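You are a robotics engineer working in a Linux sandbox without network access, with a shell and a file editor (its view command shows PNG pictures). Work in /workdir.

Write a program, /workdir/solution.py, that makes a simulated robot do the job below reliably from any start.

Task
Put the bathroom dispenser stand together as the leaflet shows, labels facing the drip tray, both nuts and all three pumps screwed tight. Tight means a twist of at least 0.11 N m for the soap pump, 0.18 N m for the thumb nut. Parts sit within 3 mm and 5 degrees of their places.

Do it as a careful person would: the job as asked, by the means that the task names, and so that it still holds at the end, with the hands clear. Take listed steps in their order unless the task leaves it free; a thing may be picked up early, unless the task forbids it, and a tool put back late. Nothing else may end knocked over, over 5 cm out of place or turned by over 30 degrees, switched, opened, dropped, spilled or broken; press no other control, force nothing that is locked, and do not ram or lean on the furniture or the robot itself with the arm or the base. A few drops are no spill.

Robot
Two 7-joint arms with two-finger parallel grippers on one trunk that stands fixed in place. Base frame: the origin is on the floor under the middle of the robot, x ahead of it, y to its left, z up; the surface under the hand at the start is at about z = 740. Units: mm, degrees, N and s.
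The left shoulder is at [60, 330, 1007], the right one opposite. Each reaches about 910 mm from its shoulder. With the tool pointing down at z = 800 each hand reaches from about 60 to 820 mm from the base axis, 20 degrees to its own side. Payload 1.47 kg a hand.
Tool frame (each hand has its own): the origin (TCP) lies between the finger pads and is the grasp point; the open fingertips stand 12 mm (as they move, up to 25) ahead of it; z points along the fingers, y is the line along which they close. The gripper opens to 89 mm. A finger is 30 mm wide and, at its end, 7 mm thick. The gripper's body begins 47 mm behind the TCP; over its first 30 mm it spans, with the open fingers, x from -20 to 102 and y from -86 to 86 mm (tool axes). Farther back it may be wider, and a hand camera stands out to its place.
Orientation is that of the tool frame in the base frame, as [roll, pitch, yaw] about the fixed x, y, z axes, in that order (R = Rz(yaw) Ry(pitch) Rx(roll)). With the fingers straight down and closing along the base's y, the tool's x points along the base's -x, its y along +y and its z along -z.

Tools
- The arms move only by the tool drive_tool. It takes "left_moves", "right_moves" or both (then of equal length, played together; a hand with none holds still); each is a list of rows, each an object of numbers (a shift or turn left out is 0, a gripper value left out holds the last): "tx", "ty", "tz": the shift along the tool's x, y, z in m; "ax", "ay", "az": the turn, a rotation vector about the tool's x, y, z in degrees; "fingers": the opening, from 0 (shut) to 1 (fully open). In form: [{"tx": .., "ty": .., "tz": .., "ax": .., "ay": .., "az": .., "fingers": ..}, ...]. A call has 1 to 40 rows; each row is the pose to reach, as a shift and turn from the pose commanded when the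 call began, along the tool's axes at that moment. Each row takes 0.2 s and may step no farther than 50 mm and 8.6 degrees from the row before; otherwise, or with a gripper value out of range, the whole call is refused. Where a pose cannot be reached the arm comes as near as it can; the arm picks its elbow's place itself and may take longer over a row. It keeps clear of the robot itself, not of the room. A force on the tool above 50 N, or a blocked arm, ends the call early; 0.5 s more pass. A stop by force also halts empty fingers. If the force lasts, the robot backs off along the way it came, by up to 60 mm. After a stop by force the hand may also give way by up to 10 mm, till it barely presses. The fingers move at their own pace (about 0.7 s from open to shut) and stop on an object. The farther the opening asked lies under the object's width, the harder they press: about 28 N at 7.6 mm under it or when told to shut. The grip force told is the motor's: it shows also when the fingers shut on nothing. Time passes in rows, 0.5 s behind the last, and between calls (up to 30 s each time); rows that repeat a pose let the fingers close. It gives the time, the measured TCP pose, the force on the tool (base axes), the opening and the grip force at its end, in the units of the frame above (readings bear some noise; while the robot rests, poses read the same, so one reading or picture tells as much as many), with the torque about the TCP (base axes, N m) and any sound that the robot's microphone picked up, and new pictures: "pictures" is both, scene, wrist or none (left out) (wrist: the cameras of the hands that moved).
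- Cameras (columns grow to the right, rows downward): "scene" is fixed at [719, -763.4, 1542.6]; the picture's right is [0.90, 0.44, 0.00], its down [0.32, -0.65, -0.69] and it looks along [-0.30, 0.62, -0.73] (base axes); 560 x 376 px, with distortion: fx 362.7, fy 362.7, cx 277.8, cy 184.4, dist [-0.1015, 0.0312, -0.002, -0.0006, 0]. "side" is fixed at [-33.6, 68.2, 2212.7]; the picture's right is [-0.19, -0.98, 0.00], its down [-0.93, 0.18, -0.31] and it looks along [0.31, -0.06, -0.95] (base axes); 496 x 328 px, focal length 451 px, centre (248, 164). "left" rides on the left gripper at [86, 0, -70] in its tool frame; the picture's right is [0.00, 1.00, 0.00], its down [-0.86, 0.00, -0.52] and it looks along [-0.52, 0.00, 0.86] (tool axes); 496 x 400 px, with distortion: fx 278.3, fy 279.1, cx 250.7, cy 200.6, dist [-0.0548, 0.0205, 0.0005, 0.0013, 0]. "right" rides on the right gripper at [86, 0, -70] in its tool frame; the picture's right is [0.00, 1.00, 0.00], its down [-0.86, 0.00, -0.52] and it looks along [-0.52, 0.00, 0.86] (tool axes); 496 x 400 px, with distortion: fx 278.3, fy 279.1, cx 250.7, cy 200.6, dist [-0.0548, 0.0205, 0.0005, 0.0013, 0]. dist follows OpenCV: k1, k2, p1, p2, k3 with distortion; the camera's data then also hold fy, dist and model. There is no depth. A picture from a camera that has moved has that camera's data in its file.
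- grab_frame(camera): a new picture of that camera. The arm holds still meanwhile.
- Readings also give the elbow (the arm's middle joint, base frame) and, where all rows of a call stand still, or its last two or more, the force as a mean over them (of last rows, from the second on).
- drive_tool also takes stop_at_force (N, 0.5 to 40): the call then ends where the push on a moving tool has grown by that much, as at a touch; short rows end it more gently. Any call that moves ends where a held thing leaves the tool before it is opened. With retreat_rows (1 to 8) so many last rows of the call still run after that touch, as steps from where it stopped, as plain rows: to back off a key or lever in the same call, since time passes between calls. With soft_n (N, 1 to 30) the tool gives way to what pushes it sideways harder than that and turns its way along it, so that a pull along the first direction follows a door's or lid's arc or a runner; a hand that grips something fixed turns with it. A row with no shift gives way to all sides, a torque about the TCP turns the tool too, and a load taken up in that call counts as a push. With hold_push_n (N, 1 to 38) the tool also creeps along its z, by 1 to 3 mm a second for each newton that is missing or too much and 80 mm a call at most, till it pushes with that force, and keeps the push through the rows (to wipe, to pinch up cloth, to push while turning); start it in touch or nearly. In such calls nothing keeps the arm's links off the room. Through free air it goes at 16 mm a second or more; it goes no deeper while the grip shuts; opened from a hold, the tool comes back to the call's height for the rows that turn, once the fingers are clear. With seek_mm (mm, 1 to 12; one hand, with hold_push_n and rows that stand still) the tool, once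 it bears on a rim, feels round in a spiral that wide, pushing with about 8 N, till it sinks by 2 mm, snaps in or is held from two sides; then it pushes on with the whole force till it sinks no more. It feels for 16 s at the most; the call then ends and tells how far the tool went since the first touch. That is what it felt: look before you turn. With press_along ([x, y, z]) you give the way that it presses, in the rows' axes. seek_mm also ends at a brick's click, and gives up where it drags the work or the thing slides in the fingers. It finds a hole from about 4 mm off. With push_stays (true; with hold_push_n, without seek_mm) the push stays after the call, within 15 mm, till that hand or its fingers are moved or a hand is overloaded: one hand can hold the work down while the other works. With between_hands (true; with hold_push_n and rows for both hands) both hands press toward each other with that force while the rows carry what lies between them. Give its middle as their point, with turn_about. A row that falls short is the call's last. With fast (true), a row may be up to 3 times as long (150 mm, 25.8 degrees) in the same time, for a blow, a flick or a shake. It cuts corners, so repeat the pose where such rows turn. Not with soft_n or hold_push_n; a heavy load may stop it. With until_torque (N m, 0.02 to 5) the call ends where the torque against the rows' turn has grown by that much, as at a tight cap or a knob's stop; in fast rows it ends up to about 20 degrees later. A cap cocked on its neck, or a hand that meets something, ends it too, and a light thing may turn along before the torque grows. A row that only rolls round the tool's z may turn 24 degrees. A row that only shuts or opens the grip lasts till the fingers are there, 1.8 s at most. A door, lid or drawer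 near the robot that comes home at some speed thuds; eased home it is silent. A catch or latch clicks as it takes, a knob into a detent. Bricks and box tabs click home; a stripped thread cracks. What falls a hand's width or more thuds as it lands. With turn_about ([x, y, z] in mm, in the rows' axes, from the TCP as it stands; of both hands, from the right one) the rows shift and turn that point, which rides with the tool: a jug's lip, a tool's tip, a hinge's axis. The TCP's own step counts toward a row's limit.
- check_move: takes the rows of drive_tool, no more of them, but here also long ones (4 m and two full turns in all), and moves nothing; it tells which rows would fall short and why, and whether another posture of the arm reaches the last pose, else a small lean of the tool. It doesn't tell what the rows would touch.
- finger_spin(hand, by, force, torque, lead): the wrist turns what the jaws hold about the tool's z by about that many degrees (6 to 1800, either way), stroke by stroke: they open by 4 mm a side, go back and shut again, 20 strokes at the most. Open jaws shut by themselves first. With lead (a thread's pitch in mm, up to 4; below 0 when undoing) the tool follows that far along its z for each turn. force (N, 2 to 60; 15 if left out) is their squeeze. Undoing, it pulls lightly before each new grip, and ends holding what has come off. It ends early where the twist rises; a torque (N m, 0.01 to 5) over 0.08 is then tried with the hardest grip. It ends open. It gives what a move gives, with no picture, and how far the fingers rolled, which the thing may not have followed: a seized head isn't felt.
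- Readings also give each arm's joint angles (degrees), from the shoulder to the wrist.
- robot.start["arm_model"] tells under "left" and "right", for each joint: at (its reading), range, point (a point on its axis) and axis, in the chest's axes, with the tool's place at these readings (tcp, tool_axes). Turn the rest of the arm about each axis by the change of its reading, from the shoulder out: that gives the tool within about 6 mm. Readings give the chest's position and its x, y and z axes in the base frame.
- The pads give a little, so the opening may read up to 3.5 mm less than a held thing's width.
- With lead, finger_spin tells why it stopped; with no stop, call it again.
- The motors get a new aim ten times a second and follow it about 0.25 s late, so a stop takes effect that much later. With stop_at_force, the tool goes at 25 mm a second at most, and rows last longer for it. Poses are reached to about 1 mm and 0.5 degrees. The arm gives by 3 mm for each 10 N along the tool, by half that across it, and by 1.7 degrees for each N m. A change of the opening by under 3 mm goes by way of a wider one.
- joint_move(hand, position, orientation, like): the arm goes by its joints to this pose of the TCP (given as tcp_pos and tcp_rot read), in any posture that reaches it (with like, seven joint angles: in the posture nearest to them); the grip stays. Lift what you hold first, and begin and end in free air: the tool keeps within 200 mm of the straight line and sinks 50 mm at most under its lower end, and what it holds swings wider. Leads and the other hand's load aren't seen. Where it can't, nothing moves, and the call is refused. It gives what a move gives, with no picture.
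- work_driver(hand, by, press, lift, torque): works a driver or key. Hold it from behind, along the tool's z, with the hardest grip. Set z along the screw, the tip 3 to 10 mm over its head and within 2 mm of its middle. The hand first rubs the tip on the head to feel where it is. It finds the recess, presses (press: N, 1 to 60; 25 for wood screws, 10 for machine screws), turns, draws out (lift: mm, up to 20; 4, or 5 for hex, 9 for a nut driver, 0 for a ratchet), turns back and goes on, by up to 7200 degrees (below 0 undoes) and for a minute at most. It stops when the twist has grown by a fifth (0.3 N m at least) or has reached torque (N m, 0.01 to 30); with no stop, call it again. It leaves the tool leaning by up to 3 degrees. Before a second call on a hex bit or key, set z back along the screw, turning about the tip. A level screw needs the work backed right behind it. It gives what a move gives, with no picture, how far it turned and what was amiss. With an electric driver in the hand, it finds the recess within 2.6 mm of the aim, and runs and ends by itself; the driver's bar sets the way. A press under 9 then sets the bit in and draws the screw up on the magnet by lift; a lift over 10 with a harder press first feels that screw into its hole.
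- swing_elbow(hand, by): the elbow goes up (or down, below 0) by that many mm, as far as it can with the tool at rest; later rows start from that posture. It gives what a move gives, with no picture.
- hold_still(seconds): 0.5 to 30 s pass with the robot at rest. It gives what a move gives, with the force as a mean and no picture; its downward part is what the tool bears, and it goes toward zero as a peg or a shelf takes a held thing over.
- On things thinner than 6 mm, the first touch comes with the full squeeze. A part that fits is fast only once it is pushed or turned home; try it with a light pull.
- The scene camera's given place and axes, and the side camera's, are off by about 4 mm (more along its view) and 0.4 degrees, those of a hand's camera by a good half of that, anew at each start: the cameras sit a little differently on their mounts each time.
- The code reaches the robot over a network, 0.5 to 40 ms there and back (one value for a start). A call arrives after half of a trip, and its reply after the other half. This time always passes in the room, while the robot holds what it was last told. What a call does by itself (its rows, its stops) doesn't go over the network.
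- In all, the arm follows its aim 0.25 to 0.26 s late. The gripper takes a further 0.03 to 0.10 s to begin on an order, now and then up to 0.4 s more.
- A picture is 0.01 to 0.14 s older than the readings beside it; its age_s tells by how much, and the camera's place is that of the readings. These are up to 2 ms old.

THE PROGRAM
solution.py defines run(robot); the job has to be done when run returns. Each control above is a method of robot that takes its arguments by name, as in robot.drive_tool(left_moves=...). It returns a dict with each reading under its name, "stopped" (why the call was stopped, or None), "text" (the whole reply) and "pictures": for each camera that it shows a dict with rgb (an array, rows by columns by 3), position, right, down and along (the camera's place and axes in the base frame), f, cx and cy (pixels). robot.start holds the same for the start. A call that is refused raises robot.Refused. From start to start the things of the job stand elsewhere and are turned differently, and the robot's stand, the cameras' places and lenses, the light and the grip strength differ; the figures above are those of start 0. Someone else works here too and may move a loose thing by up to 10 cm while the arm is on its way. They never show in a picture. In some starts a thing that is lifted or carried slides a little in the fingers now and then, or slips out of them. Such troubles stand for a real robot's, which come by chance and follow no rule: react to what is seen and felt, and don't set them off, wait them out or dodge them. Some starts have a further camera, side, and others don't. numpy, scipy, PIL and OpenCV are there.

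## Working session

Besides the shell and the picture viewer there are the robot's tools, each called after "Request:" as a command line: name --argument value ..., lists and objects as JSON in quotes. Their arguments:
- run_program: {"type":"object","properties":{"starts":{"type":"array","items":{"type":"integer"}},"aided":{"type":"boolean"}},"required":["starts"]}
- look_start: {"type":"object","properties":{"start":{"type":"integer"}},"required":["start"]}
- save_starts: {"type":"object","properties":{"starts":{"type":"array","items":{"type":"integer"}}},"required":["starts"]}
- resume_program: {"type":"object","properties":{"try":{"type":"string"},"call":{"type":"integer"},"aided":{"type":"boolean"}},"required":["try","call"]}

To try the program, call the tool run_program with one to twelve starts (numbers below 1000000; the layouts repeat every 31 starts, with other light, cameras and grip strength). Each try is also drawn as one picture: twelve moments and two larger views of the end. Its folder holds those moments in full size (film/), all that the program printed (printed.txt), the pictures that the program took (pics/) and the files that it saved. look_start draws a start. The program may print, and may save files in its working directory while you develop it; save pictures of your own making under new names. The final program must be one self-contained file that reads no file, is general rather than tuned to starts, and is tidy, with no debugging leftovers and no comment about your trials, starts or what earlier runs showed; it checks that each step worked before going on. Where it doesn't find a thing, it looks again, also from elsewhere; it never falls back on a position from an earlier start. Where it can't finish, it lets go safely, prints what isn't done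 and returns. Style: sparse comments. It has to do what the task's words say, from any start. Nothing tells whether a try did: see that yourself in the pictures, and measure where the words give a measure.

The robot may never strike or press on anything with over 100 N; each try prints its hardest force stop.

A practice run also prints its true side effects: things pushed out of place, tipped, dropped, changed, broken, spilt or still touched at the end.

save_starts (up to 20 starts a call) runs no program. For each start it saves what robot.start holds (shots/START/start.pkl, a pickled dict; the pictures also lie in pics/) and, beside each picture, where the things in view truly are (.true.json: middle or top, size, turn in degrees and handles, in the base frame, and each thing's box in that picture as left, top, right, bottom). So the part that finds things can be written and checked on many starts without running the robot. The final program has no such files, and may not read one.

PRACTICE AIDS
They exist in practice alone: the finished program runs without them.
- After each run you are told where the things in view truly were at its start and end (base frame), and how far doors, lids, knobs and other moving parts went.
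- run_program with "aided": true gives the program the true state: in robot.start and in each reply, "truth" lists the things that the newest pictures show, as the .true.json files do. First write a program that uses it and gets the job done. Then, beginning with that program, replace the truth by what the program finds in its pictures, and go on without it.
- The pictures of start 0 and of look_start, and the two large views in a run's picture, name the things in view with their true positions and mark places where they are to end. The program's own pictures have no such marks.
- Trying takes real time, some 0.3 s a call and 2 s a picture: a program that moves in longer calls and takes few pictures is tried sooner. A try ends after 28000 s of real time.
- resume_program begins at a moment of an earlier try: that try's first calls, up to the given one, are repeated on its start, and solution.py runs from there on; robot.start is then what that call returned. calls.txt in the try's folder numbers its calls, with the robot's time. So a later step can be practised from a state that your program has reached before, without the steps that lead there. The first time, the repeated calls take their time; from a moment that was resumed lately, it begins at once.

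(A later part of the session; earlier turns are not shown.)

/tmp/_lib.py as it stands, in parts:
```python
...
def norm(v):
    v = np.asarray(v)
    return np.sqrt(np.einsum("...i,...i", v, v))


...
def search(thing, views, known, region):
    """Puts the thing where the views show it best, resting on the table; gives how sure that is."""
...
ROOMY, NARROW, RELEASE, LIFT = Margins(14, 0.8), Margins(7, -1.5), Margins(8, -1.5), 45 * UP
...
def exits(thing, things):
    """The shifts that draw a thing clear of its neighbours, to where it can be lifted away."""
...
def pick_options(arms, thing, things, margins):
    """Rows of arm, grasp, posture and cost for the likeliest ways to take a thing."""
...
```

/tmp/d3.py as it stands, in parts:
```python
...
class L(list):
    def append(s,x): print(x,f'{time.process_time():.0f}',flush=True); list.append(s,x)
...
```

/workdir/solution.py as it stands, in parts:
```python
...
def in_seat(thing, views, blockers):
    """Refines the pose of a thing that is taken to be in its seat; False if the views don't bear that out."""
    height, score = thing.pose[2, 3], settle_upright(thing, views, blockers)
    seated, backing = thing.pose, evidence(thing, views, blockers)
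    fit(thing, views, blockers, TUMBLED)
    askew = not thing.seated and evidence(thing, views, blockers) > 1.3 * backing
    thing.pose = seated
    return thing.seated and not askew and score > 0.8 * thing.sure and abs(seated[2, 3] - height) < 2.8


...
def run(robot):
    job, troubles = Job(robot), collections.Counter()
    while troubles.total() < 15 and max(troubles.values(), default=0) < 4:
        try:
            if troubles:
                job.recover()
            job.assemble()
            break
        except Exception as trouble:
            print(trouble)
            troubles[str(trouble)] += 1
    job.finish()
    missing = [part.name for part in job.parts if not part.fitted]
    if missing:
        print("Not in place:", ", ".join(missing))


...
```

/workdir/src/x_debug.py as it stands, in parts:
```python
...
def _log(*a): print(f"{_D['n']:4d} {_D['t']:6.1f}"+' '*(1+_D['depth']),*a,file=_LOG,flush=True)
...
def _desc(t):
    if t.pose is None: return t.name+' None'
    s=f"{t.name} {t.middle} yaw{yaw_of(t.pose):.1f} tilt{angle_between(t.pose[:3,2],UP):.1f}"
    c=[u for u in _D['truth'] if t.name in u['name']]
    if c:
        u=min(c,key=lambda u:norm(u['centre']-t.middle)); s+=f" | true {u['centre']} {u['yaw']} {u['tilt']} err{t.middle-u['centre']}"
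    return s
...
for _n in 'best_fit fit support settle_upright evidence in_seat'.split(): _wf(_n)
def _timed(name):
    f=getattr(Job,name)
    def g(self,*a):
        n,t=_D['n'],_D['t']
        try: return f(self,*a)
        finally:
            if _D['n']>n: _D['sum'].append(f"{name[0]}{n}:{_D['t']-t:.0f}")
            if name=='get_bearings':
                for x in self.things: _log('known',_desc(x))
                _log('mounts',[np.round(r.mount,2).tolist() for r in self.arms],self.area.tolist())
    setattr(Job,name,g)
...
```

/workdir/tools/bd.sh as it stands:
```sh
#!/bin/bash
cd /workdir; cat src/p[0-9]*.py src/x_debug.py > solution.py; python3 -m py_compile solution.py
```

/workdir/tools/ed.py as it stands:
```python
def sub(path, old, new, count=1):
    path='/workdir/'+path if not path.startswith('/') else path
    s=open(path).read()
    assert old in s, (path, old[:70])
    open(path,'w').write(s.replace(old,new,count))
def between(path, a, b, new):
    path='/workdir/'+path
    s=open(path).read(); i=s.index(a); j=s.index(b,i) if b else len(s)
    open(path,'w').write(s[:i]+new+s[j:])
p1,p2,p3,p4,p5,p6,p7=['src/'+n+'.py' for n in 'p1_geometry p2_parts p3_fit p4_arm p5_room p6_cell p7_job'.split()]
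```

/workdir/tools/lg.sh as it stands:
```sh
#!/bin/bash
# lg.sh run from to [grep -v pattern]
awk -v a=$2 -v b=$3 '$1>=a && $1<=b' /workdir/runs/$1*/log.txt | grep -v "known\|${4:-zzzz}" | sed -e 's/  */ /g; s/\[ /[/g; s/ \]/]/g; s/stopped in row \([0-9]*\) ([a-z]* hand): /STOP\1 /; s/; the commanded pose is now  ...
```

View /workdir/view/m.png

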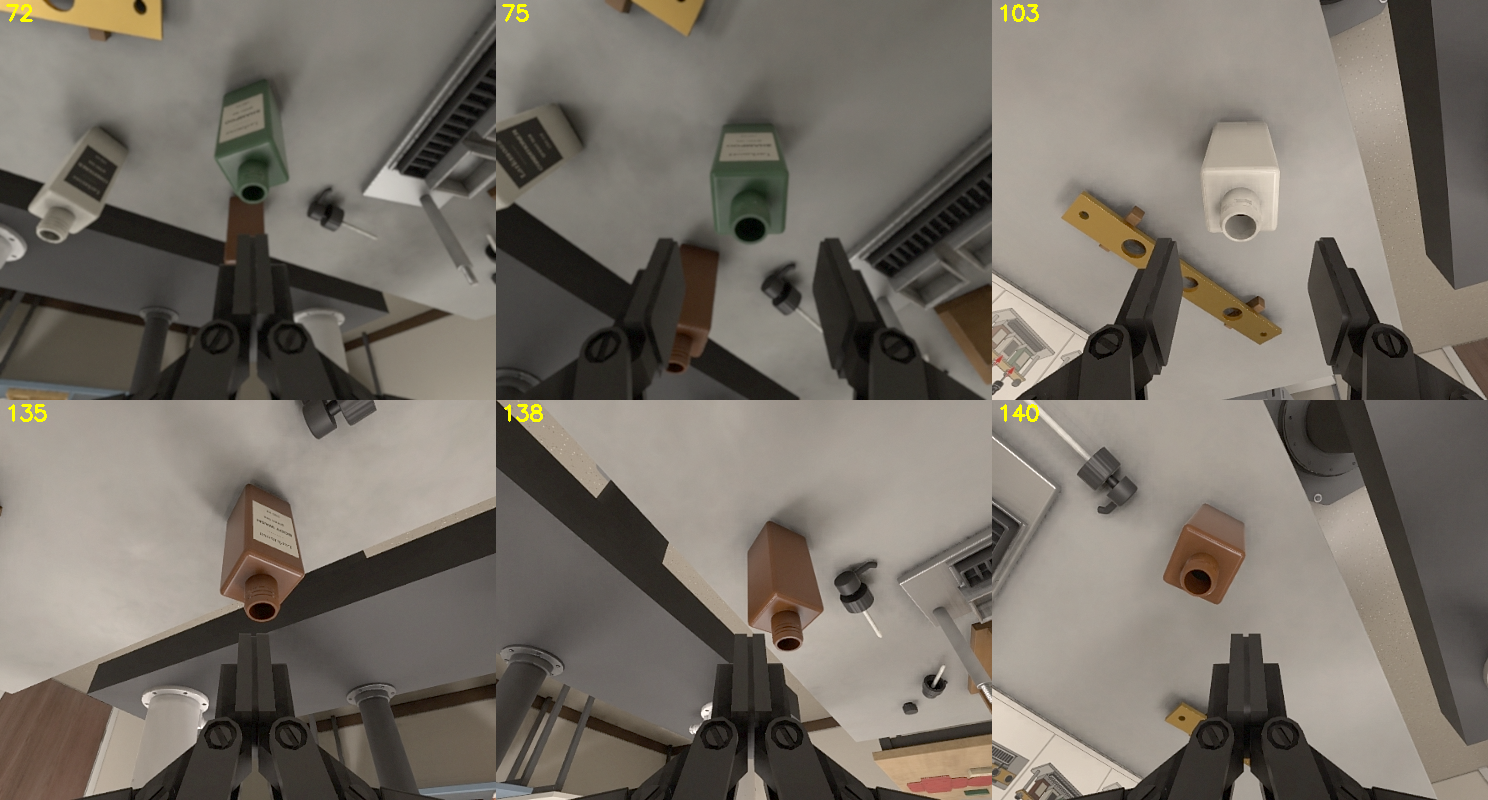

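```bash
cd /workdir; python3 - <<'E'
exec(open('/workdir/tools/ed.py').read())
sub('src/x_debug.py','def _timed(name):','''_pm=plan_move
def plan_move(arms,thing,target,things,*a,**k):
    r=_pm(arms,thing,target,things,*a,**k)
    if r is None and target.base is None:
        _log('no spot move',_desc(thing),len(exits(thing,things)),len(pick_options(arms,thing,things,ROOMY)),len(target.poses))
        pickle.dump(dict(n=_D['n'],pose=thing.pose,poses=[(t.name,t.pose,t.fitted) for t in _D['job'].things],joints=[x.joints for x in arms]),open('noplan.pkl','ab'))
    return r
def _timed(name):''')
E
tools/bd.sh
```

```text
(no output)
```

Request:
run_program --starts '[1023,228,230,234,237]' --aided true

```text
start 1023: the program ran to its end; ended at 1162 s after 729 calls; force stops 0; side effects: none; picture: runs/042_start1023/film.png
truly, at the start (base frame, mm): dispenser stand middle [570.0, -117.0, 803.0], turned -164.0 degrees; shampoo bottle middle [448.0, 69.0, 798.0], turned 142.0 degrees; conditioner bottle middle [325.0, 187.0, 798.0], turned 67.0 degrees; body wash bottle middle [322.0, 4.0, 798.0], turned 33.0 degrees; lock bar middle [442.0, 298.0, 757.0], turned -71.0 degrees; drip tray middle [405.0, -347.0, 748.0], turned -100.0 degrees; soap pump middle [386.0, -110.0, 758.0], turned -139.0 degrees; soap pump middle [451.0, -365.0, 752.0], turned -16.0 degrees; soap pump middle [692.0, -329.0, 758.0], turned -159.0 degrees; thumb nut middle [389.0, -489.0, 749.0], turned -35.0 degrees; thumb nut middle [746.0, -365.0, 749.0], turned 141.0 degrees; bar rest middle [442.0, 298.0, 747.0], turned -71.0 degrees; pump holder middle [532.0, -360.0, 779.0], turned -90.0 degrees
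truly, at the end (base frame, mm): dispenser stand middle [570.0, -117.0, 803.0], turned -164.0 degrees; shampoo bottle middle [643.0, -118.0, 810.0], turned -164.0 degrees; conditioner bottle middle [576.0, -138.0, 810.0], turned -162.0 degrees; body wash bottle middle [509.0, -157.0, 810.0], turned -165.0 degrees; lock bar middle [577.0, -137.0, 851.0], turned -164.0 degrees; drip tray middle [562.0, -88.0, 760.0], turned -164.0 degrees; soap pump middle [574.0, -128.0, 845.0], turned -166.0 degrees; soap pump middle [505.0, -147.0, 845.0], turned -162.0 degrees; soap pump middle [640.0, -109.0, 845.0], turned -161.0 degrees; thumb nut middle [455.0, -172.0, 863.0], turned -43.0 degrees; thumb nut middle [698.0, -104.0, 863.0], turned 130.0 degrees
the soap pump did not stay on its thread
the soap pump is not all the way down
the soap pump did not stay on its thread
g0:90 i37:33 i60:31 i82:41 i106:36 i130:36 f160:169 f273:134 f362:73 r411:26 f425:78 r473:24 f487:34 f501:37 r528:32 f543:148 f638:123 t1162 cpu149 mem622

start 228: the program ran to its end; ended at 1252 s after 745 calls; force stops 0; side effects: none; picture: runs/042_start228/film.png
truly, at the start (base frame, mm): dispenser stand middle [554.0, 41.0, 803.0], turned -87.0 degrees; shampoo bottle middle [445.0, 422.0, 798.0], turned 143.0 degrees; conditioner bottle middle [715.0, 311.0, 798.0], turned -69.0 degrees; body wash bottle middle [531.0, 288.0, 798.0], turned 77.0 degrees; lock bar middle [615.0, 409.0, 757.0], turned -96.0 degrees; drip tray middle [429.0, -4.0, 748.0], turned 87.0 degrees; soap pump middle [621.0, -54.0, 763.0], turned 140.0 degrees; soap pump middle [402.0, -58.0, 755.0], turned 20.0 degrees; soap pump middle [388.0, -259.0, 758.0], turned -15.0 degrees; thumb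 nut middle [705.0, 65.0, 749.0], turned 130.0 degrees; thumb nut middle [554.0, -234.0, 749.0], turned 61.0 degrees; pump holder middle [632.0, -260.0, 779.0], turned -90.0 degrees
truly, at the end (base frame, mm): dispenser stand middle [554.0, 40.0, 803.0], turned -87.0 degrees; shampoo bottle middle [572.0, 111.0, 810.0], turned -87.0 degrees; conditioner bottle middle [575.0, 41.0, 810.0], turned -86.0 degrees; body wash bottle middle [579.0, -28.0, 810.0], turned -87.0 degrees; lock bar middle [575.0, 42.0, 851.0], turned -87.0 degrees; drip tray middle [523.0, 39.0, 760.0], turned 93.0 degrees; soap pump middle [562.0, 110.0, 845.0], turned -85.0 degrees; soap pump middle [565.0, 40.0, 845.0], turned -86.0 degrees; soap pump middle [569.0, -28.0, 845.0], turned -88.0 degrees; thumb nut middle [569.0, 167.0, 863.0], turned 80.0 degrees; thumb nut middle [582.0, -84.0, 863.0], turned 42.0 degrees
g0:207 i71:173 i153:41 i180:32 i200:32 i221:36 f248:123 f325:144 f422:131 f514:195 f652:120 t1252 cpu216 mem587

start 230: the program ran to its end; ended at 975 s after 609 calls; force stops 0; side effects: none; picture: runs/042_start230/film.png
truly, at the start (base frame, mm): dispenser stand middle [518.0, 25.0, 803.0], turned -149.0 degrees; shampoo bottle middle [524.0, 349.0, 798.0], turned 11.0 degrees; conditioner bottle middle [497.0, 437.0, 798.0], turned 91.0 degrees; body wash bottle middle [761.0, 88.0, 798.0], turned 126.0 degrees; lock bar middle [605.0, 303.0, 757.0], turned -91.0 degrees; drip tray middle [476.0, -202.0, 748.0], turned -92.0 degrees; soap pump middle [722.0, -282.0, 758.0], turned -47.0 degrees; soap pump middle [496.0, -369.0, 758.0], turned 164.0 degrees; soap pump middle [572.0, -251.0, 758.0], turned 4.0 degrees; thumb nut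 middle [852.0, -296.0, 749.0], turned 108.0 degrees; thumb nut middle [415.0, -166.0, 749.0], turned -15.0 degrees; pump holder middle [652.0, -266.0, 779.0], turned -88.0 degrees
truly, at the end (base frame, mm): dispenser stand middle [518.0, 25.0, 803.0], turned -149.0 degrees; shampoo bottle middle [590.0, 42.0, 810.0], turned -149.0 degrees; conditioner bottle middle [530.0, 6.0, 810.0], turned -150.0 degrees; body wash bottle middle [469.0, -29.0, 810.0], turned -149.0 degrees; lock bar middle [529.0, 7.0, 851.0], turned -149.0 degrees; drip tray middle [502.0, 51.0, 760.0], turned -149.0 degrees; soap pump middle [525.0, 15.0, 845.0], turned -149.0 degrees; soap pump middle [464.0, -21.0, 845.0], turned -149.0 degrees; soap pump middle [584.0, 50.0, 845.0], turned -148.0 degrees; thumb nut middle [421.0, -58.0, 863.0], turned 145.0 degrees; thumb nut middle [637.0, 71.0, 863.0], turned -37.0 degrees
g0:89 i35:32 i54:41 i76:33 i98:32 i117:32 f142:134 f227:162 f326:134 f417:150 f517:120 t975 cpu92 mem571

start 234: the program ran to its end; ended at 952 s after 604 calls; force stops 0; side effects: none; picture: runs/042_start234/film.png
truly, at the start (base frame, mm): dispenser stand middle [406.0, 2.0, 803.0], turned -116.0 degrees; shampoo bottle middle [636.0, 72.0, 798.0], turned 42.0 degrees; conditioner bottle middle [423.0, 288.0, 798.0], turned 27.0 degrees; body wash bottle middle [468.0, 389.0, 798.0], turned 138.0 degrees; lock bar middle [608.0, 275.0, 757.0], turned -105.0 degrees; drip tray middle [445.0, -342.0, 748.0], turned -84.0 degrees; soap pump middle [767.0, -411.0, 758.0], turned -130.0 degrees; soap pump middle [324.0, -129.0, 759.0], turned -44.0 degrees; soap pump middle [645.0, -84.0, 752.0], turned 164.0 degrees; thumb nut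 middle [379.0, -282.0, 749.0], turned -127.0 degrees; thumb nut middle [579.0, -161.0, 749.0], turned 177.0 degrees
truly, at the end (base frame, mm): dispenser stand middle [406.0, 2.0, 803.0], turned -116.0 degrees; shampoo bottle middle [457.0, 55.0, 810.0], turned -116.0 degrees; conditioner bottle middle [426.0, -8.0, 810.0], turned -116.0 degrees; body wash bottle middle [396.0, -71.0, 810.0], turned -115.0 degrees; lock bar middle [425.0, -8.0, 851.0], turned -116.0 degrees; drip tray middle [378.0, 15.0, 760.0], turned -116.0 degrees; soap pump middle [387.0, -66.0, 845.0], turned -115.0 degrees; soap pump middle [448.0, 60.0, 845.0], turned -116.0 degrees; soap pump middle [417.0, -4.0, 845.0], turned -115.0 degrees; thumb nut middle [371.0, -121.0, 863.0], turned -159.0 degrees; thumb nut middle [481.0, 106.0, 863.0], turned -174.0 degrees
g0:87 i34:75 i72:44 i100:35 i122:41 i149:33 f176:136 f265:117 f338:122 f428:114 f508:123 t952 cpu93 mem606

start 237: the program ran to its end; ended at 1156 s after 753 calls; force stops 0; side effects: none; picture: runs/042_start237/film.png
truly, at the start (base frame, mm): dispenser stand middle [487.0, -77.0, 803.0], turned -144.0 degrees; shampoo bottle middle [484.0, 295.0, 798.0], turned 103.0 degrees; conditioner bottle middle [706.0, 247.0, 798.0], turned -94.0 degrees; body wash bottle middle [432.0, 123.0, 798.0], turned -150.0 degrees; lock bar middle [586.0, 321.0, 757.0], turned -78.0 degrees; drip tray middle [497.0, -406.0, 748.0], turned -84.0 degrees; soap pump middle [651.0, -491.0, 766.0], turned -152.0 degrees; soap pump middle [336.0, -367.0, 758.0], turned 102.0 degrees; soap pump middle [599.0, -308.0, 760.0], turned -83.0 degrees; thumb nut middle [740.0, -161.0, 749.0], turned 94.0 degrees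; thumb nut middle [432.0, -275.0, 749.0], turned -30.0 degrees; pump holder middle [627.0, -376.0, 779.0], turned -92.0 degrees; bar rest middle [586.0, 321.0, 747.0], turned -78.0 degrees
truly, at the end (base frame, mm): dispenser stand middle [487.0, -78.0, 803.0], turned -144.0 degrees; shampoo bottle middle [557.0, -56.0, 810.0], turned -145.0 degrees; conditioner bottle middle [500.0, -96.0, 810.0], turned -145.0 degrees; body wash bottle middle [442.0, -136.0, 810.0], turned -145.0 degrees; lock bar middle [499.0, -96.0, 851.0], turned -145.0 degrees; drip tray middle [469.0, -53.0, 760.0], turned 35.0 degrees; soap pump middle [436.0, -128.0, 845.0], turned -143.0 degrees; soap pump middle [494.0, -88.0, 845.0], turned -144.0 degrees; soap pump middle [551.0, -48.0, 845.0], turned -143.0 degrees; thumb nut middle [602.0, -22.0, 863.0], turned 106.0 degrees; thumb nut middle [397.0, -169.0, 863.0], turned -47.0 degrees
the soap pump did not stay on its thread
g0:104 i44:34 i67:47 i96:31 i119:38 i144:40 f172:192 f303:150 f409:83 r466:23 f480:139 f570:129 f661:126 t1156 cpu116 mem579
```

```bash
cd /workdir; for r in 042_start1023 042_start237; do grep -B9 "!! make_sure" runs/$r/log.txt | grep -v "> [lr] \|look" | sed -e 's/  */ /g' | cut -c1-170; done; echo; grep -h "settle_upright.*soap" runs/03[5-7]*/log.txt runs/04[12]*/log.txt | awk '{print $4}' | sort | uniq -c | tr -s ' ' | tr '\n' ';'; grep "no spot move" runs/042*/log.txt | cut -c1-200
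```

```text
 411 643.5 make_sure soap pump [ 640.9 -109.9 851.3] yaw-163.7 tilt0.0 | true [641.0, -109.0, 851.0] -163.0 0 err[-0.1 -0.9 0.3] did not stay on its thread
 411 643.5 settle_upright 0.31 soap pump [ 640.8 -110. 851. ] yaw-163.4 tilt0.0 | true [641.0, -109.0, 851.0] -163.0 0 err[-0.2 -1. 0. ]
 411 643.5 evidence 26.82 
 411 643.5 fit 0.42 soap pump [ 639.7 -110.4 850.4] yaw-161.0 tilt2.6 | true [641.0, -109.0, 851.0] -163.0 0 err[-1.3 -1.4 -0.6]
 411 643.5 in_seat False 
 411 643.5 !! make_sure the soap pump did not stay on its thread
--
 473 747.0 make_sure soap pump [ 644. -109.9 845.4] yaw-178.1 tilt0.0 | true [641.0, -109.0, 845.0] -161.0 0 err[ 3. -0.9 0.4] is not all the way down
 473 747.0 settle_upright 0.30 soap pump [ 640.1 -111.6 846. ] yaw-161.1 tilt0.0 | true [641.0, -109.0, 845.0] -161.0 0 err[-0.9 -2.6 1. ]
 473 747.0 evidence 25.47 
 473 747.0 fit 0.40 soap pump [ 640.7 -112.6 847.3] yaw-161.7 tilt3.2 | true [641.0, -109.0, 845.0] -161.0 0 err[-0.3 -3.6 2.3]
 473 747.0 in_seat False 
 473 747.0 !! make_sure the soap pump is not all the way down
--
 528 843.1 make_sure soap pump [ 582.5 -133.7 851. ] yaw120.8 tilt0.0 | true [584.0, -132.0, 851.0] 124.0 0 err[-1.5 -1.7 -0. ] did not stay on its thread
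 528 843.1 settle_upright 0.31 soap pump [ 582.5 -132.5 850.5] yaw123.7 tilt0.0 | true [584.0, -132.0, 851.0] 124.0 0 err[-1.5 -0.5 -0.5]
 528 843.1 evidence 29.17 
 528 843.1 fit 0.44 soap pump [ 581.3 -133. 849.5] yaw124.2 tilt3.1 | true [584.0, -132.0, 851.0] 124.0 0 err[-2.7 -1. -1.5]
 528 843.1 in_seat False 
 528 843.1 !! make_sure the soap pump did not stay on its thread
 466 720.6 make_sure soap pump [552.1 -47.3 851.9] yaw-143.7 tilt0.0 | true [545.0, -54.0, 856.0] -81.0 10 err[ 7.1 6.7 -4.1] did not stay on its thread
 466 720.6 settle_upright 0.23 soap pump [545.9 -49.2 853. ] yaw-96.2 tilt0.0 | true [545.0, -54.0, 856.0] -81.0 10 err[ 0.9 4.8 -3. ]
 466 720.6 evidence 10.05 
 466 720.6 fit 0.57 soap pump [546.2 -54.5 854.9] yaw-81.4 tilt10.0 | true [545.0, -54.0, 856.0] -81.0 10 err[ 1.2 -0.5 -1.1]
 466 720.6 evidence 50.63 
 466 720.6 in_seat False 
 466 720.6 !! make_sure the soap pump did not stay on its thread

 1 0.23; 1 0.30; 2 0.31; 2 0.33; 4 0.34; 7 0.35; 12 0.36; 10 0.37; 26 0.38; 18 0.39; 23 0.40; 18 0.41; 22 0.42; 23 0.43; 21 0.44; 17 0.45; 9 0.46; 7 0.47; 5 0.48; 1 0.49; 4 0.50;runs/042_start228/log.txt:  88  243.5     no spot move drip tray [428.3  -4.3 747.8] yaw87.4 tilt0.0 | true [429.0, -4.0, 748.0] 87.0 0 err[-0.7 -0.3 -0.2] 0 154 36
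runs/042_start228/log.txt:  88  243.5     no spot move drip tray [428.3  -4.3 747.8] yaw87.4 tilt0.0 | true [429.0, -4.0, 748.0] 87.0 0 err[-0.7 -0.3 -0.2] 0 154 36
runs/042_start228/log.txt:  88  243.5     no spot move drip tray [428.3  -4.3 747.8] yaw87.4 tilt0.0 | true [429.0, -4.0, 748.0] 87.0 0 err[-0.7 -0.3 -0.2] 0 158 36
runs/042_start228/log.txt:  91  255.7      no spot move soap pump [406.8 -57.7 754.6] yaw22.4 tilt79.8 | true [402.0, -58.0, 755.0] 20.0 73 err[ 4.8  0.3 -0.4] 1 5 56
```

```bash
cd /workdir; cat > /tmp/t.py <<'E'
import glob,re,numpy as np,collections
rows=collections.defaultdict(list)
for f in sorted(glob.glob('/workdir/runs/0[234]*/log.txt')):
    L=[re.sub(' +',' ',l) for l in open(f)]
    for i,l in enumerate(L):
        m=re.search(r'settle_upright (\S+) ([a-z ]+) \[.*true \[[^]]*\] (\S+) (\S+) err\[([^]]*)\]',l)
        if m:
            e=np.array(m[5].split(),float); ev=[]; res=None; ft=None
            for k in L[i+1:i+6]:
                if ' evidence' in k: ev.append(float(k.split()[3]))
                if ' fit ' in k: ft=float(k.split()[3])
                if 'in_seat' in k: res=k.split()[3]; break
            good=np.abs(e[2])<2.6 and np.linalg.norm(e[:2])<5 and float(m[4])<4
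            rows[m[2]].append((good,float(m[1]),res,ev,ft,f.split('/')[-2],l.split()[0],m[4],e))
for k,R in rows.items():
    g=sorted(r[1] for r in R if r[0]); print(k,len(g),g[:12], 'false alarms',[(r[1],r[3],r[5],r[6]) for r in R if r[0] and r[2]=='False'])
    for r in R:
        if not r[0]: print('    bad',*r[1:])
E
python3 /tmp/t.py
```

```text
drip tray 172 [0.42, 0.46, 0.47, 0.48, 0.5, 0.51, 0.51, 0.52, 0.52, 0.53, 0.53, 0.53] false alarms []
    bad 0.58 False [366.6, 529.0] 0.78 032_start155 68 9 [-0.1 -0.8  0.2]
    bad 0.28 False [136.48, 186.66] 0.44 032_start172 71 2 [-28.1 -63.6  -2.5]
shampoo 71 [0.45, 0.45, 0.48, 0.48, 0.49, 0.49, 0.49, 0.5, 0.5, 0.5, 0.51, 0.51] false alarms []
    bad 0.52 False [84.12, 84.8] 0.56 033_start177 84 0 [ 1.3 -1.2  2.7]
conditioner 68 [0.36, 0.37, 0.37, 0.38, 0.38, 0.4, 0.41, 0.42, 0.44, 0.44, 0.45, 0.45] false alarms []
body wash 65 [0.4, 0.43, 0.45, 0.47, 0.48, 0.49, 0.49, 0.49, 0.5, 0.5, 0.5, 0.51] false alarms []
lock bar 58 [0.35, 0.44, 0.49, 0.5, 0.51, 0.52, 0.52, 0.54, 0.55, 0.56, 0.56, 0.56] false alarms []
    bad 0.46 True [273.34] 0.76 035_start181 211 180 [-0.2  0.4  0.3]
thumb nut 224 [0.49, 0.49, 0.51, 0.51, 0.51, 0.51, 0.53, 0.53, 0.53, 0.53, 0.54, 0.54] false alarms []
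soap pump 498 [0.3, 0.3, 0.3, 0.31, 0.31, 0.32, 0.33, 0.33, 0.34, 0.34, 0.34, 0.34] false alarms [(0.3, [26.19], '030_start41', '806'), (0.32, [28.95], '031_start149', '502'), (0.3, [28.27], '032_start172', '573'), (0.31, [26.82], '042_start1023', '411'), (0.3, [25.47], '042_start1023', '473'), (0.31, [29.17], '042_start1023', '528')]
    bad 0.46 True [63.05] 0.62 028_start121 419 0 [-7.  16.6 -0.5]
    bad 0.16 False [-1.4, 46.98] 0.55 031_start149 375 10 [-4.3 -0.8 -6.8]
    bad 0.33 True [31.99] 0.45 033_start169 535 0 [-4.2 18.2  0.1]
    bad 0.39 True [57.02] 0.6 033_start192 437 0 [-2.6  6.7 -0.4]
    bad 0.23 False [10.05, 50.63] 0.57 042_start237 466 10 [ 0.9  4.8 -3. ]
```

```bash
cd /workdir; cat > /tmp/e.py <<'E'
exec(open('/workdir/tools/ed.py').read())
sub(p3,'score > 0.8 * thing.sure and abs(seated','score > 0.24 and abs(seated')
sub(p7,'troubles.total() < 15','troubles.total() < 25')
sub(p7,'troubles[str(trouble)] += 1','troubles[str(trouble), len(job.stand.riders)] += 1')
E
python3 /tmp/e.py; cat src/p[0-9]*.py > solution.py; python3 -m py_compile solution.py; cp solution.py old/solution_043.py; export OMP_NUM_THREADS=1 OPENBLAS_NUM_THREADS=1; python3 tools/mock.py 25 2>&1 | tail -2; W=150 tools/lg.sh 042_start228 28 153 "look\|support\|best_fit\|evidence\| fit \|> [lr] \|install\|plan_step\|confirm True\|check_stand\|lower" | cut -c1-150 | head -60
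```

```text
25 cpu23 t895 c431 p75 tray:r0 sham:l0 cond:l0 wash:r0 bar:l0 nut:r0 nut:r0 pump:r30*>49 pump:r27>75 pump:r12>90 pump:r42>60
 37 89.8 hunt soap pump None
 43 102.3 = spot 0.00 soap pump None cpu2
 43 102.3 = spot 0.00 soap pump None 
 43 102.3 = spot 0.00 soap pump None 
 43 102.3 = spot 0.00 soap pump None 
 43 102.3 = spot 0.00 soap pump None cpu7
 49 124.7 = spot 0.00 soap pump None cpu3
 49 124.7 = spot 0.00 soap pump None 
 49 124.7 = spot 0.00 soap pump None 
 49 124.7 = spot 0.00 soap pump None 
 49 124.7 = spot 0.00 soap pump None cpu12
 57 162.0 = spot 0.00 soap pump None cpu3
 57 162.0 = spot 0.00 soap pump None 
 57 162.0 = spot 0.00 soap pump None 
 57 162.0 = spot 0.00 soap pump None 
 57 162.0 = spot 0.00 soap pump None 
 57 162.0 = spot 0.00 soap pump None 
 57 162.0 = spot 0.00 soap pump None 
 57 162.0 = spot 0.00 soap pump None cpu5
 64 185.3 = spot 0.00 soap pump None cpu2
 64 185.3 = spot 0.00 soap pump None 
 64 185.3 = spot 0.00 soap pump None 
 64 185.3 = spot 0.00 soap pump None 
 64 185.3 = spot 0.00 soap pump None cpu6
 71 207.3 = spot 1.12 soap pump [410.3 -55.6 749.3] yaw70.2 tilt83.0 | true [402.0, -58.0, 755.0] 20.0 73 err[8.3 2.4 -5.7] 
 71 207.3 = hunt soap pump [410.3 -55.6 749.3] yaw70.2 tilt83.0 | true [402.0, -58.0, 755.0] 20.0 73 err[8.3 2.4 -5.7] cpu65
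 71 207.3 = get_bearings cpu123
 71 207.3 mounts [[-0.46, -0.17, 3.09, -0.23, -0.12, 0.2], [1.27, -3.4, -1.64, -0.17, -0.13, -0.18]] [[360.3230387100749, 743.5793366054094], [-374.80
 71 207.3 draw_stand_near
 71 207.3 = draw_stand_near 
 71 207.3 bring soap pump [622.1 -53.5 763.6] yaw131.9 tilt102.8 | true [621.0, -54.0, 763.0] 140.0 102 err[1.1 0.5 0.6]
 75 224.1 take soap pump [621.1 -53.6 763.2] yaw134.0 tilt102.5 | true [621.0, -54.0, 763.0] 140.0 102 err[0.1 0.4 0.2] pick(left w31.6 at[-19.7 5.3 5
 81 233.5 = take soap pump [620.6 -55.2 806.1] yaw134.0 tilt102.5 | true [621.0, -54.0, 763.0] 140.0 102 err[-0.4 -1.2 43.1] 
 81 233.5 put soap pump [620.6 -55.2 806.1] yaw134.0 tilt102.5 | true [621.0, -54.0, 763.0] 140.0 102 err[-0.4 -1.2 43.1] grasp([-19.7 5.3 58.2] z[0.8
 83 237.7 = in_hand True soap pump [410.5 241.8 800.6] yaw49.8 tilt99.6 | true [409.0, 242.0, 800.0] 46.0 101 err[1.5 -0.2 0.6] [-0.6 -1.2 3.1] 
 87 243.5 = put soap pump [411.4 244.8 757.7] yaw44.4 tilt102.0 | true [409.0, 242.0, 800.0] 46.0 101 err[2.4 2.8 -42.3] 
 88 243.5 = bring soap pump [419.9 244.9 769.7] yaw-176.7 tilt99.5 | true [408.0, 247.0, 758.0] 34.0 102 err[11.9 -2.1 11.7] cpu4
 88 243.5 bring drip tray [428.3 -4.3 747.8] yaw87.4 | true [429.0, -4.0, 748.0] 87.0 0 err[-0.7 -0.3 -0.2]
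 88 243.5 no spot move drip tray [428.3 -4.3 747.8] yaw87.4 | true [429.0, -4.0, 748.0] 87.0 0 err[-0.7 -0.3 -0.2] 0 154 36
 88 243.5 no spot move drip tray [428.3 -4.3 747.8] yaw87.4 | true [429.0, -4.0, 748.0] 87.0 0 err[-0.7 -0.3 -0.2] 0 154 36
 88 243.5 no spot move drip tray [428.3 -4.3 747.8] yaw87.4 | true [429.0, -4.0, 748.0] 87.0 0 err[-0.7 -0.3 -0.2] 0 158 36
 88 243.5 bring soap pump [410.3 -55.6 749.3] yaw70.2 tilt83.0 | true [402.0, -58.0, 755.0] 20.0 73 err[8.3 2.4 -5.7]
 91 255.7 no spot move soap pump [406.8 -57.7 754.6] yaw22.4 tilt79.8 | true [402.0, -58.0, 755.0] 20.0 73 err[4.8 0.3 -0.4] 1 5 56
 94 260.5 take soap pump [406.6 -57.7 754.1] yaw17.5 tilt79.3 | true [402.0, -58.0, 755.0] 20.0 73 err[4.6 0.3 -0.9] pick(right w31.6 at[-22.8 0 76.1]
 98 271.4 = take soap pump [445.8 -159 763] yaw18.1 tilt79.4 | true [402.0, -58.0, 755.0] 20.0 73 err[43.8 -101 8] 
 98 271.4 put soap pump [445.8 -159 763] yaw18.1 tilt79.4 | true [402.0, -58.0, 755.0] 20.0 73 err[43.8 -101 8] grasp([-22.8 0 76.1] z[0.97, -0.0, -0.
 101 274.6 = in_hand True soap pump [428.5 -170.3 787.6] yaw45.2 tilt73.2 | true [427.0, -177.0, 805.0] 106.0 96 err[1.5 6.7 -17.4] [16.8 -1.2 36.9] 
 105 280.7 = put soap pump [430.8 -173.8 757.7] yaw134.4 tilt102.0 | true [427.0, -177.0, 805.0] 106.0 96 err[3.8 3.2 -47.3] 
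 106 280.7 = confirm False soap pump [430.8 -173.8 757.7] yaw134.4 tilt102.0 | true [426.0, -193.0, 749.0] 99.0 72 err[4.8 19.2 8.7] 
 109 286.6 = confirm False soap pump [430.8 -173.8 757.7] yaw134.4 tilt102.0 | true [426.0, -193.0, 749.0] 99.0 72 err[4.8 19.2 8.7] 
 109 286.6 hunt soap pump [430.8 -173.8 757.7] yaw134.4 tilt102.0 | true [426.0, -193.0, 749.0] 99.0 72 err[4.8 19.2 8.7]
 109 286.6 inspect soap pump None 200
 115 295.6 = spot 1.63 soap pump [425.8 -192.7 750.2] yaw99.1 tilt72.4 | true [426.0, -193.0, 749.0] 99.0 72 err[-0.2 0.3 1.2] cpu11
 115 295.6 = inspect True soap pump [425.8 -192.7 750.2] yaw99.1 tilt72.4 | true [426.0, -193.0, 749.0] 99.0 72 err[-0.2 0.3 1.2] cpu11
 115 295.6 = hunt soap pump [425.8 -192.7 750.2] yaw99.1 tilt72.4 | true [426.0, -193.0, 749.0] 99.0 72 err[-0.2 0.3 1.2] cpu11
 115 295.6 = bring soap pump [425.8 -192.7 750.2] yaw99.1 tilt72.4 | true [426.0, -193.0, 749.0] 99.0 72 err[-0.2 0.3 1.2] cpu18
 118 310.7 = confirm False drip tray [428.4 -4.5 747.8] yaw87.5 | true [452.0, -76.0, 748.0] 95.0 0 err[-23.6 71.5 -0.2] 
 120 313.6 = confirm False drip tray [428.4 -4.5 747.8] yaw87.5 | true [452.0, -76.0, 748.0] 95.0 0 err[-23.6 71.5 -0.2] 
 120 313.6 hunt drip tray [428.4 -4.5 747.8] yaw87.5 | true [452.0, -76.0, 748.0] 95.0 0 err[-23.6 71.5 -0.2]
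 120 313.6 inspect drip tray None 200
```

Request:
run_program --starts '[2000,2001,2002,2003,2004]'

```text
start 2000: the program ran to its end; ended at 1058 s after 646 calls; force stops 0; side effects: none; picture: runs/043_start2000/film.png
truly, at the start (base frame, mm): dispenser stand middle [552.0, -100.0, 803.0], turned -81.0 degrees; shampoo bottle middle [695.0, 44.0, 798.0], turned -97.0 degrees; conditioner bottle middle [724.0, 152.0, 798.0], turned -37.0 degrees; body wash bottle middle [690.0, -134.0, 798.0], turned -125.0 degrees; lock bar middle [561.0, 221.0, 757.0], turned -64.0 degrees; drip tray middle [446.0, -458.0, 748.0], turned 146.0 degrees; soap pump middle [464.0, -438.0, 770.0], turned -119.0 degrees; soap pump middle [737.0, -340.0, 758.0], turned 118.0 degrees; soap pump middle [548.0, -319.0, 758.0], turned 98.0 degrees; thumb nut middle [409.0, -149.0, 749.0], turned -51.0 degrees; thumb nut middle [711.0, -218.0, 749.0], turned 100.0 degrees; bar rest middle [561.0, 221.0, 747.0], turned -64.0 degrees
truly, at the end (base frame, mm): dispenser stand middle [551.0, -100.0, 803.0], turned -81.0 degrees; shampoo bottle middle [561.0, -28.0, 810.0], turned -81.0 degrees; conditioner bottle middle [573.0, -97.0, 810.0], turned -81.0 degrees; body wash bottle middle [585.0, -166.0, 810.0], turned -81.0 degrees; lock bar middle [573.0, -97.0, 851.0], turned -81.0 degrees; drip tray middle [522.0, -106.0, 760.0], turned -81.0 degrees; soap pump middle [551.0, -30.0, 845.0], turned -81.0 degrees; soap pump middle [574.0, -167.0, 845.0], turned -81.0 degrees; soap pump middle [563.0, -98.0, 845.0], turned -81.0 degrees; thumb nut middle [553.0, 28.0, 863.0], turned -34.0 degrees; thumb nut middle [593.0, -221.0, 863.0], turned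 54.0 degrees
the fingers did not get to the soap pump

start 2001: the program ran to its end; ended at 1091 s after 684 calls; force stops 0; side effects: none; picture: runs/043_start2001/film.png
truly, at the start (base frame, mm): dispenser stand middle [406.0, 2.0, 803.0], turned -116.0 degrees; shampoo bottle middle [636.0, 72.0, 798.0], turned 42.0 degrees; conditioner bottle middle [423.0, 288.0, 798.0], turned 27.0 degrees; body wash bottle middle [468.0, 389.0, 798.0], turned 138.0 degrees; lock bar middle [608.0, 275.0, 757.0], turned -105.0 degrees; drip tray middle [445.0, -342.0, 748.0], turned -84.0 degrees; soap pump middle [767.0, -411.0, 758.0], turned -130.0 degrees; soap pump middle [324.0, -129.0, 759.0], turned -44.0 degrees; soap pump middle [645.0, -84.0, 752.0], turned 164.0 degrees; thumb nut middle [379.0, -282.0, 749.0], turned -127.0 degrees; thumb nut middle [579.0, -161.0, 749.0], turned 177.0 degrees; pump holder middle [582.0, -310.0, 779.0], turned -90.0 degrees
truly, at the end (base frame, mm): dispenser stand middle [406.0, 2.0, 803.0], turned -116.0 degrees; shampoo bottle middle [457.0, 55.0, 810.0], turned -116.0 degrees; conditioner bottle middle [426.0, -7.0, 810.0], turned -116.0 degrees; body wash bottle middle [396.0, -71.0, 810.0], turned -118.0 degrees; lock bar middle [426.0, -8.0, 851.0], turned -116.0 degrees; drip tray middle [379.0, 15.0, 760.0], turned -116.0 degrees; soap pump middle [387.0, -67.0, 845.0], turned -114.0 degrees; soap pump middle [448.0, 60.0, 845.0], turned -115.0 degrees; soap pump middle [417.0, -3.0, 845.0], turned -115.0 degrees; thumb nut middle [371.0, -121.0, 863.0], turned -144.0 degrees; thumb nut middle [481.0, 106.0, 863.0], turned -171.0 degrees

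start 2002: the program ran to its end; ended at 1196 s after 710 calls; force stops 0; side effects: none; picture: runs/043_start2002/film.png
truly, at the start (base frame, mm): dispenser stand middle [642.0, 35.0, 803.0], turned -80.0 degrees; shampoo bottle middle [480.0, 348.0, 798.0], turned 46.0 degrees; conditioner bottle middle [580.0, 499.0, 798.0], turned 12.0 degrees; body wash bottle middle [483.0, 269.0, 798.0], turned 129.0 degrees; lock bar middle [668.0, 361.0, 757.0], turned -90.0 degrees; drip tray middle [428.0, -151.0, 748.0], turned 90.0 degrees; soap pump middle [873.0, -227.0, 763.0], turned -150.0 degrees; soap pump middle [596.0, -367.0, 758.0], turned 125.0 degrees; soap pump middle [540.0, -210.0, 752.0], turned -97.0 degrees; thumb nut middle [886.0, -248.0, 749.0], turned -99.0 degrees; thumb nut middle [499.0, -71.0, 749.0], turned -153.0 degrees; pump holder middle [677.0, -250.0, 779.0], turned -88.0 degrees
truly, at the end (base frame, mm): dispenser stand middle [605.0, 36.0, 803.0], turned -79.0 degrees; shampoo bottle middle [613.0, 108.0, 810.0], turned -78.0 degrees; conditioner bottle middle [627.0, 40.0, 810.0], turned -79.0 degrees; body wash bottle middle [641.0, -28.0, 810.0], turned -79.0 degrees; lock bar middle [627.0, 39.0, 851.0], turned -79.0 degrees; drip tray middle [575.0, 29.0, 760.0], turned 101.0 degrees; soap pump middle [603.0, 106.0, 845.0], turned -76.0 degrees; soap pump middle [631.0, -31.0, 845.0], turned -77.0 degrees; soap pump middle [617.0, 37.0, 845.0], turned -77.0 degrees; thumb nut middle [652.0, -84.0, 863.0], turned -83.0 degrees; thumb nut middle [602.0, 163.0, 863.0], turned -134.0 degrees
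the drip tray does not sit in its place
the lock bar slipped out

start 2003: the program ran to its end; ended at 1293 s after 759 calls; force stops 0; side effects: none; picture: runs/043_start2003/film.png
truly, at the start (base frame, mm): dispenser stand middle [722.0, 66.0, 803.0], turned 10.0 degrees; shampoo bottle middle [700.0, 317.0, 798.0], turned -114.0 degrees; conditioner bottle middle [544.0, 239.0, 798.0], turned 177.0 degrees; body wash bottle middle [527.0, 62.0, 798.0], turned 7.0 degrees; lock bar middle [782.0, 327.0, 757.0], turned -88.0 degrees; drip tray middle [615.0, -412.0, 748.0], turned -175.0 degrees; soap pump middle [580.0, -261.0, 759.0], turned -111.0 degrees; soap pump middle [691.0, -119.0, 771.0], turned -143.0 degrees; soap pump middle [649.0, -239.0, 758.0], turned -49.0 degrees; thumb nut middle [529.0, -207.0, 749.0], turned -107.0 degrees; thumb nut middle [681.0, -153.0, 749.0], turned 87.0 degrees
truly, at the end (base frame, mm): dispenser stand middle [621.0, 122.0, 803.0], turned 45.0 degrees; shampoo bottle middle [556.0, 89.0, 810.0], turned 45.0 degrees; conditioner bottle middle [607.0, 137.0, 810.0], turned 44.0 degrees; body wash bottle middle [655.0, 187.0, 810.0], turned 45.0 degrees; lock bar middle [607.0, 137.0, 851.0], turned -135.0 degrees; drip tray middle [643.0, 100.0, 760.0], turned -135.0 degrees; soap pump middle [662.0, 180.0, 845.0], turned 47.0 degrees; soap pump middle [563.0, 81.0, 845.0], turned 45.0 degrees; soap pump middle [614.0, 130.0, 845.0], turned 45.0 degrees; thumb nut middle [516.0, 49.0, 863.0], turned -114.0 degrees; thumb nut middle [695.0, 226.0, 863.0], turned 50.0 degrees

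start 2004: the program ran to its end; ended at 1064 s after 640 calls; force stops 0; side effects: none; picture: runs/043_start2004/film.png
truly, at the start (base frame, mm): dispenser stand middle [487.0, -77.0, 803.0], turned -144.0 degrees; shampoo bottle middle [484.0, 295.0, 798.0], turned 103.0 degrees; conditioner bottle middle [706.0, 247.0, 798.0], turned -94.0 degrees; body wash bottle middle [432.0, 123.0, 798.0], turned -150.0 degrees; lock bar middle [586.0, 321.0, 757.0], turned -78.0 degrees; drip tray middle [497.0, -406.0, 748.0], turned -84.0 degrees; soap pump middle [651.0, -491.0, 766.0], turned -152.0 degrees; soap pump middle [336.0, -367.0, 758.0], turned 102.0 degrees; soap pump middle [599.0, -308.0, 760.0], turned -83.0 degrees; thumb nut middle [740.0, -161.0, 749.0], turned 94.0 degrees; thumb nut middle [432.0, -275.0, 749.0], turned -30.0 degrees; pump holder middle [627.0, -376.0, 779.0], turned -92.0 degrees
truly, at the end (base frame, mm): dispenser stand middle [487.0, -77.0, 803.0], turned -144.0 degrees; shampoo bottle middle [557.0, -55.0, 810.0], turned -145.0 degrees; conditioner bottle middle [499.0, -95.0, 810.0], turned -145.0 degrees; body wash bottle middle [443.0, -136.0, 810.0], turned -145.0 degrees; lock bar middle [499.0, -95.0, 851.0], turned -144.0 degrees; drip tray middle [469.0, -53.0, 760.0], turned -144.0 degrees; soap pump middle [437.0, -128.0, 845.0], turned -144.0 degrees; soap pump middle [494.0, -87.0, 845.0], turned -145.0 degrees; soap pump middle [552.0, -46.0, 845.0], turned -145.0 degrees; thumb nut middle [602.0, -22.0, 863.0], turned 120.0 degrees; thumb nut middle [397.0, -169.0, 863.0], turned -46.0 degrees
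the thumb nut slipped out
```

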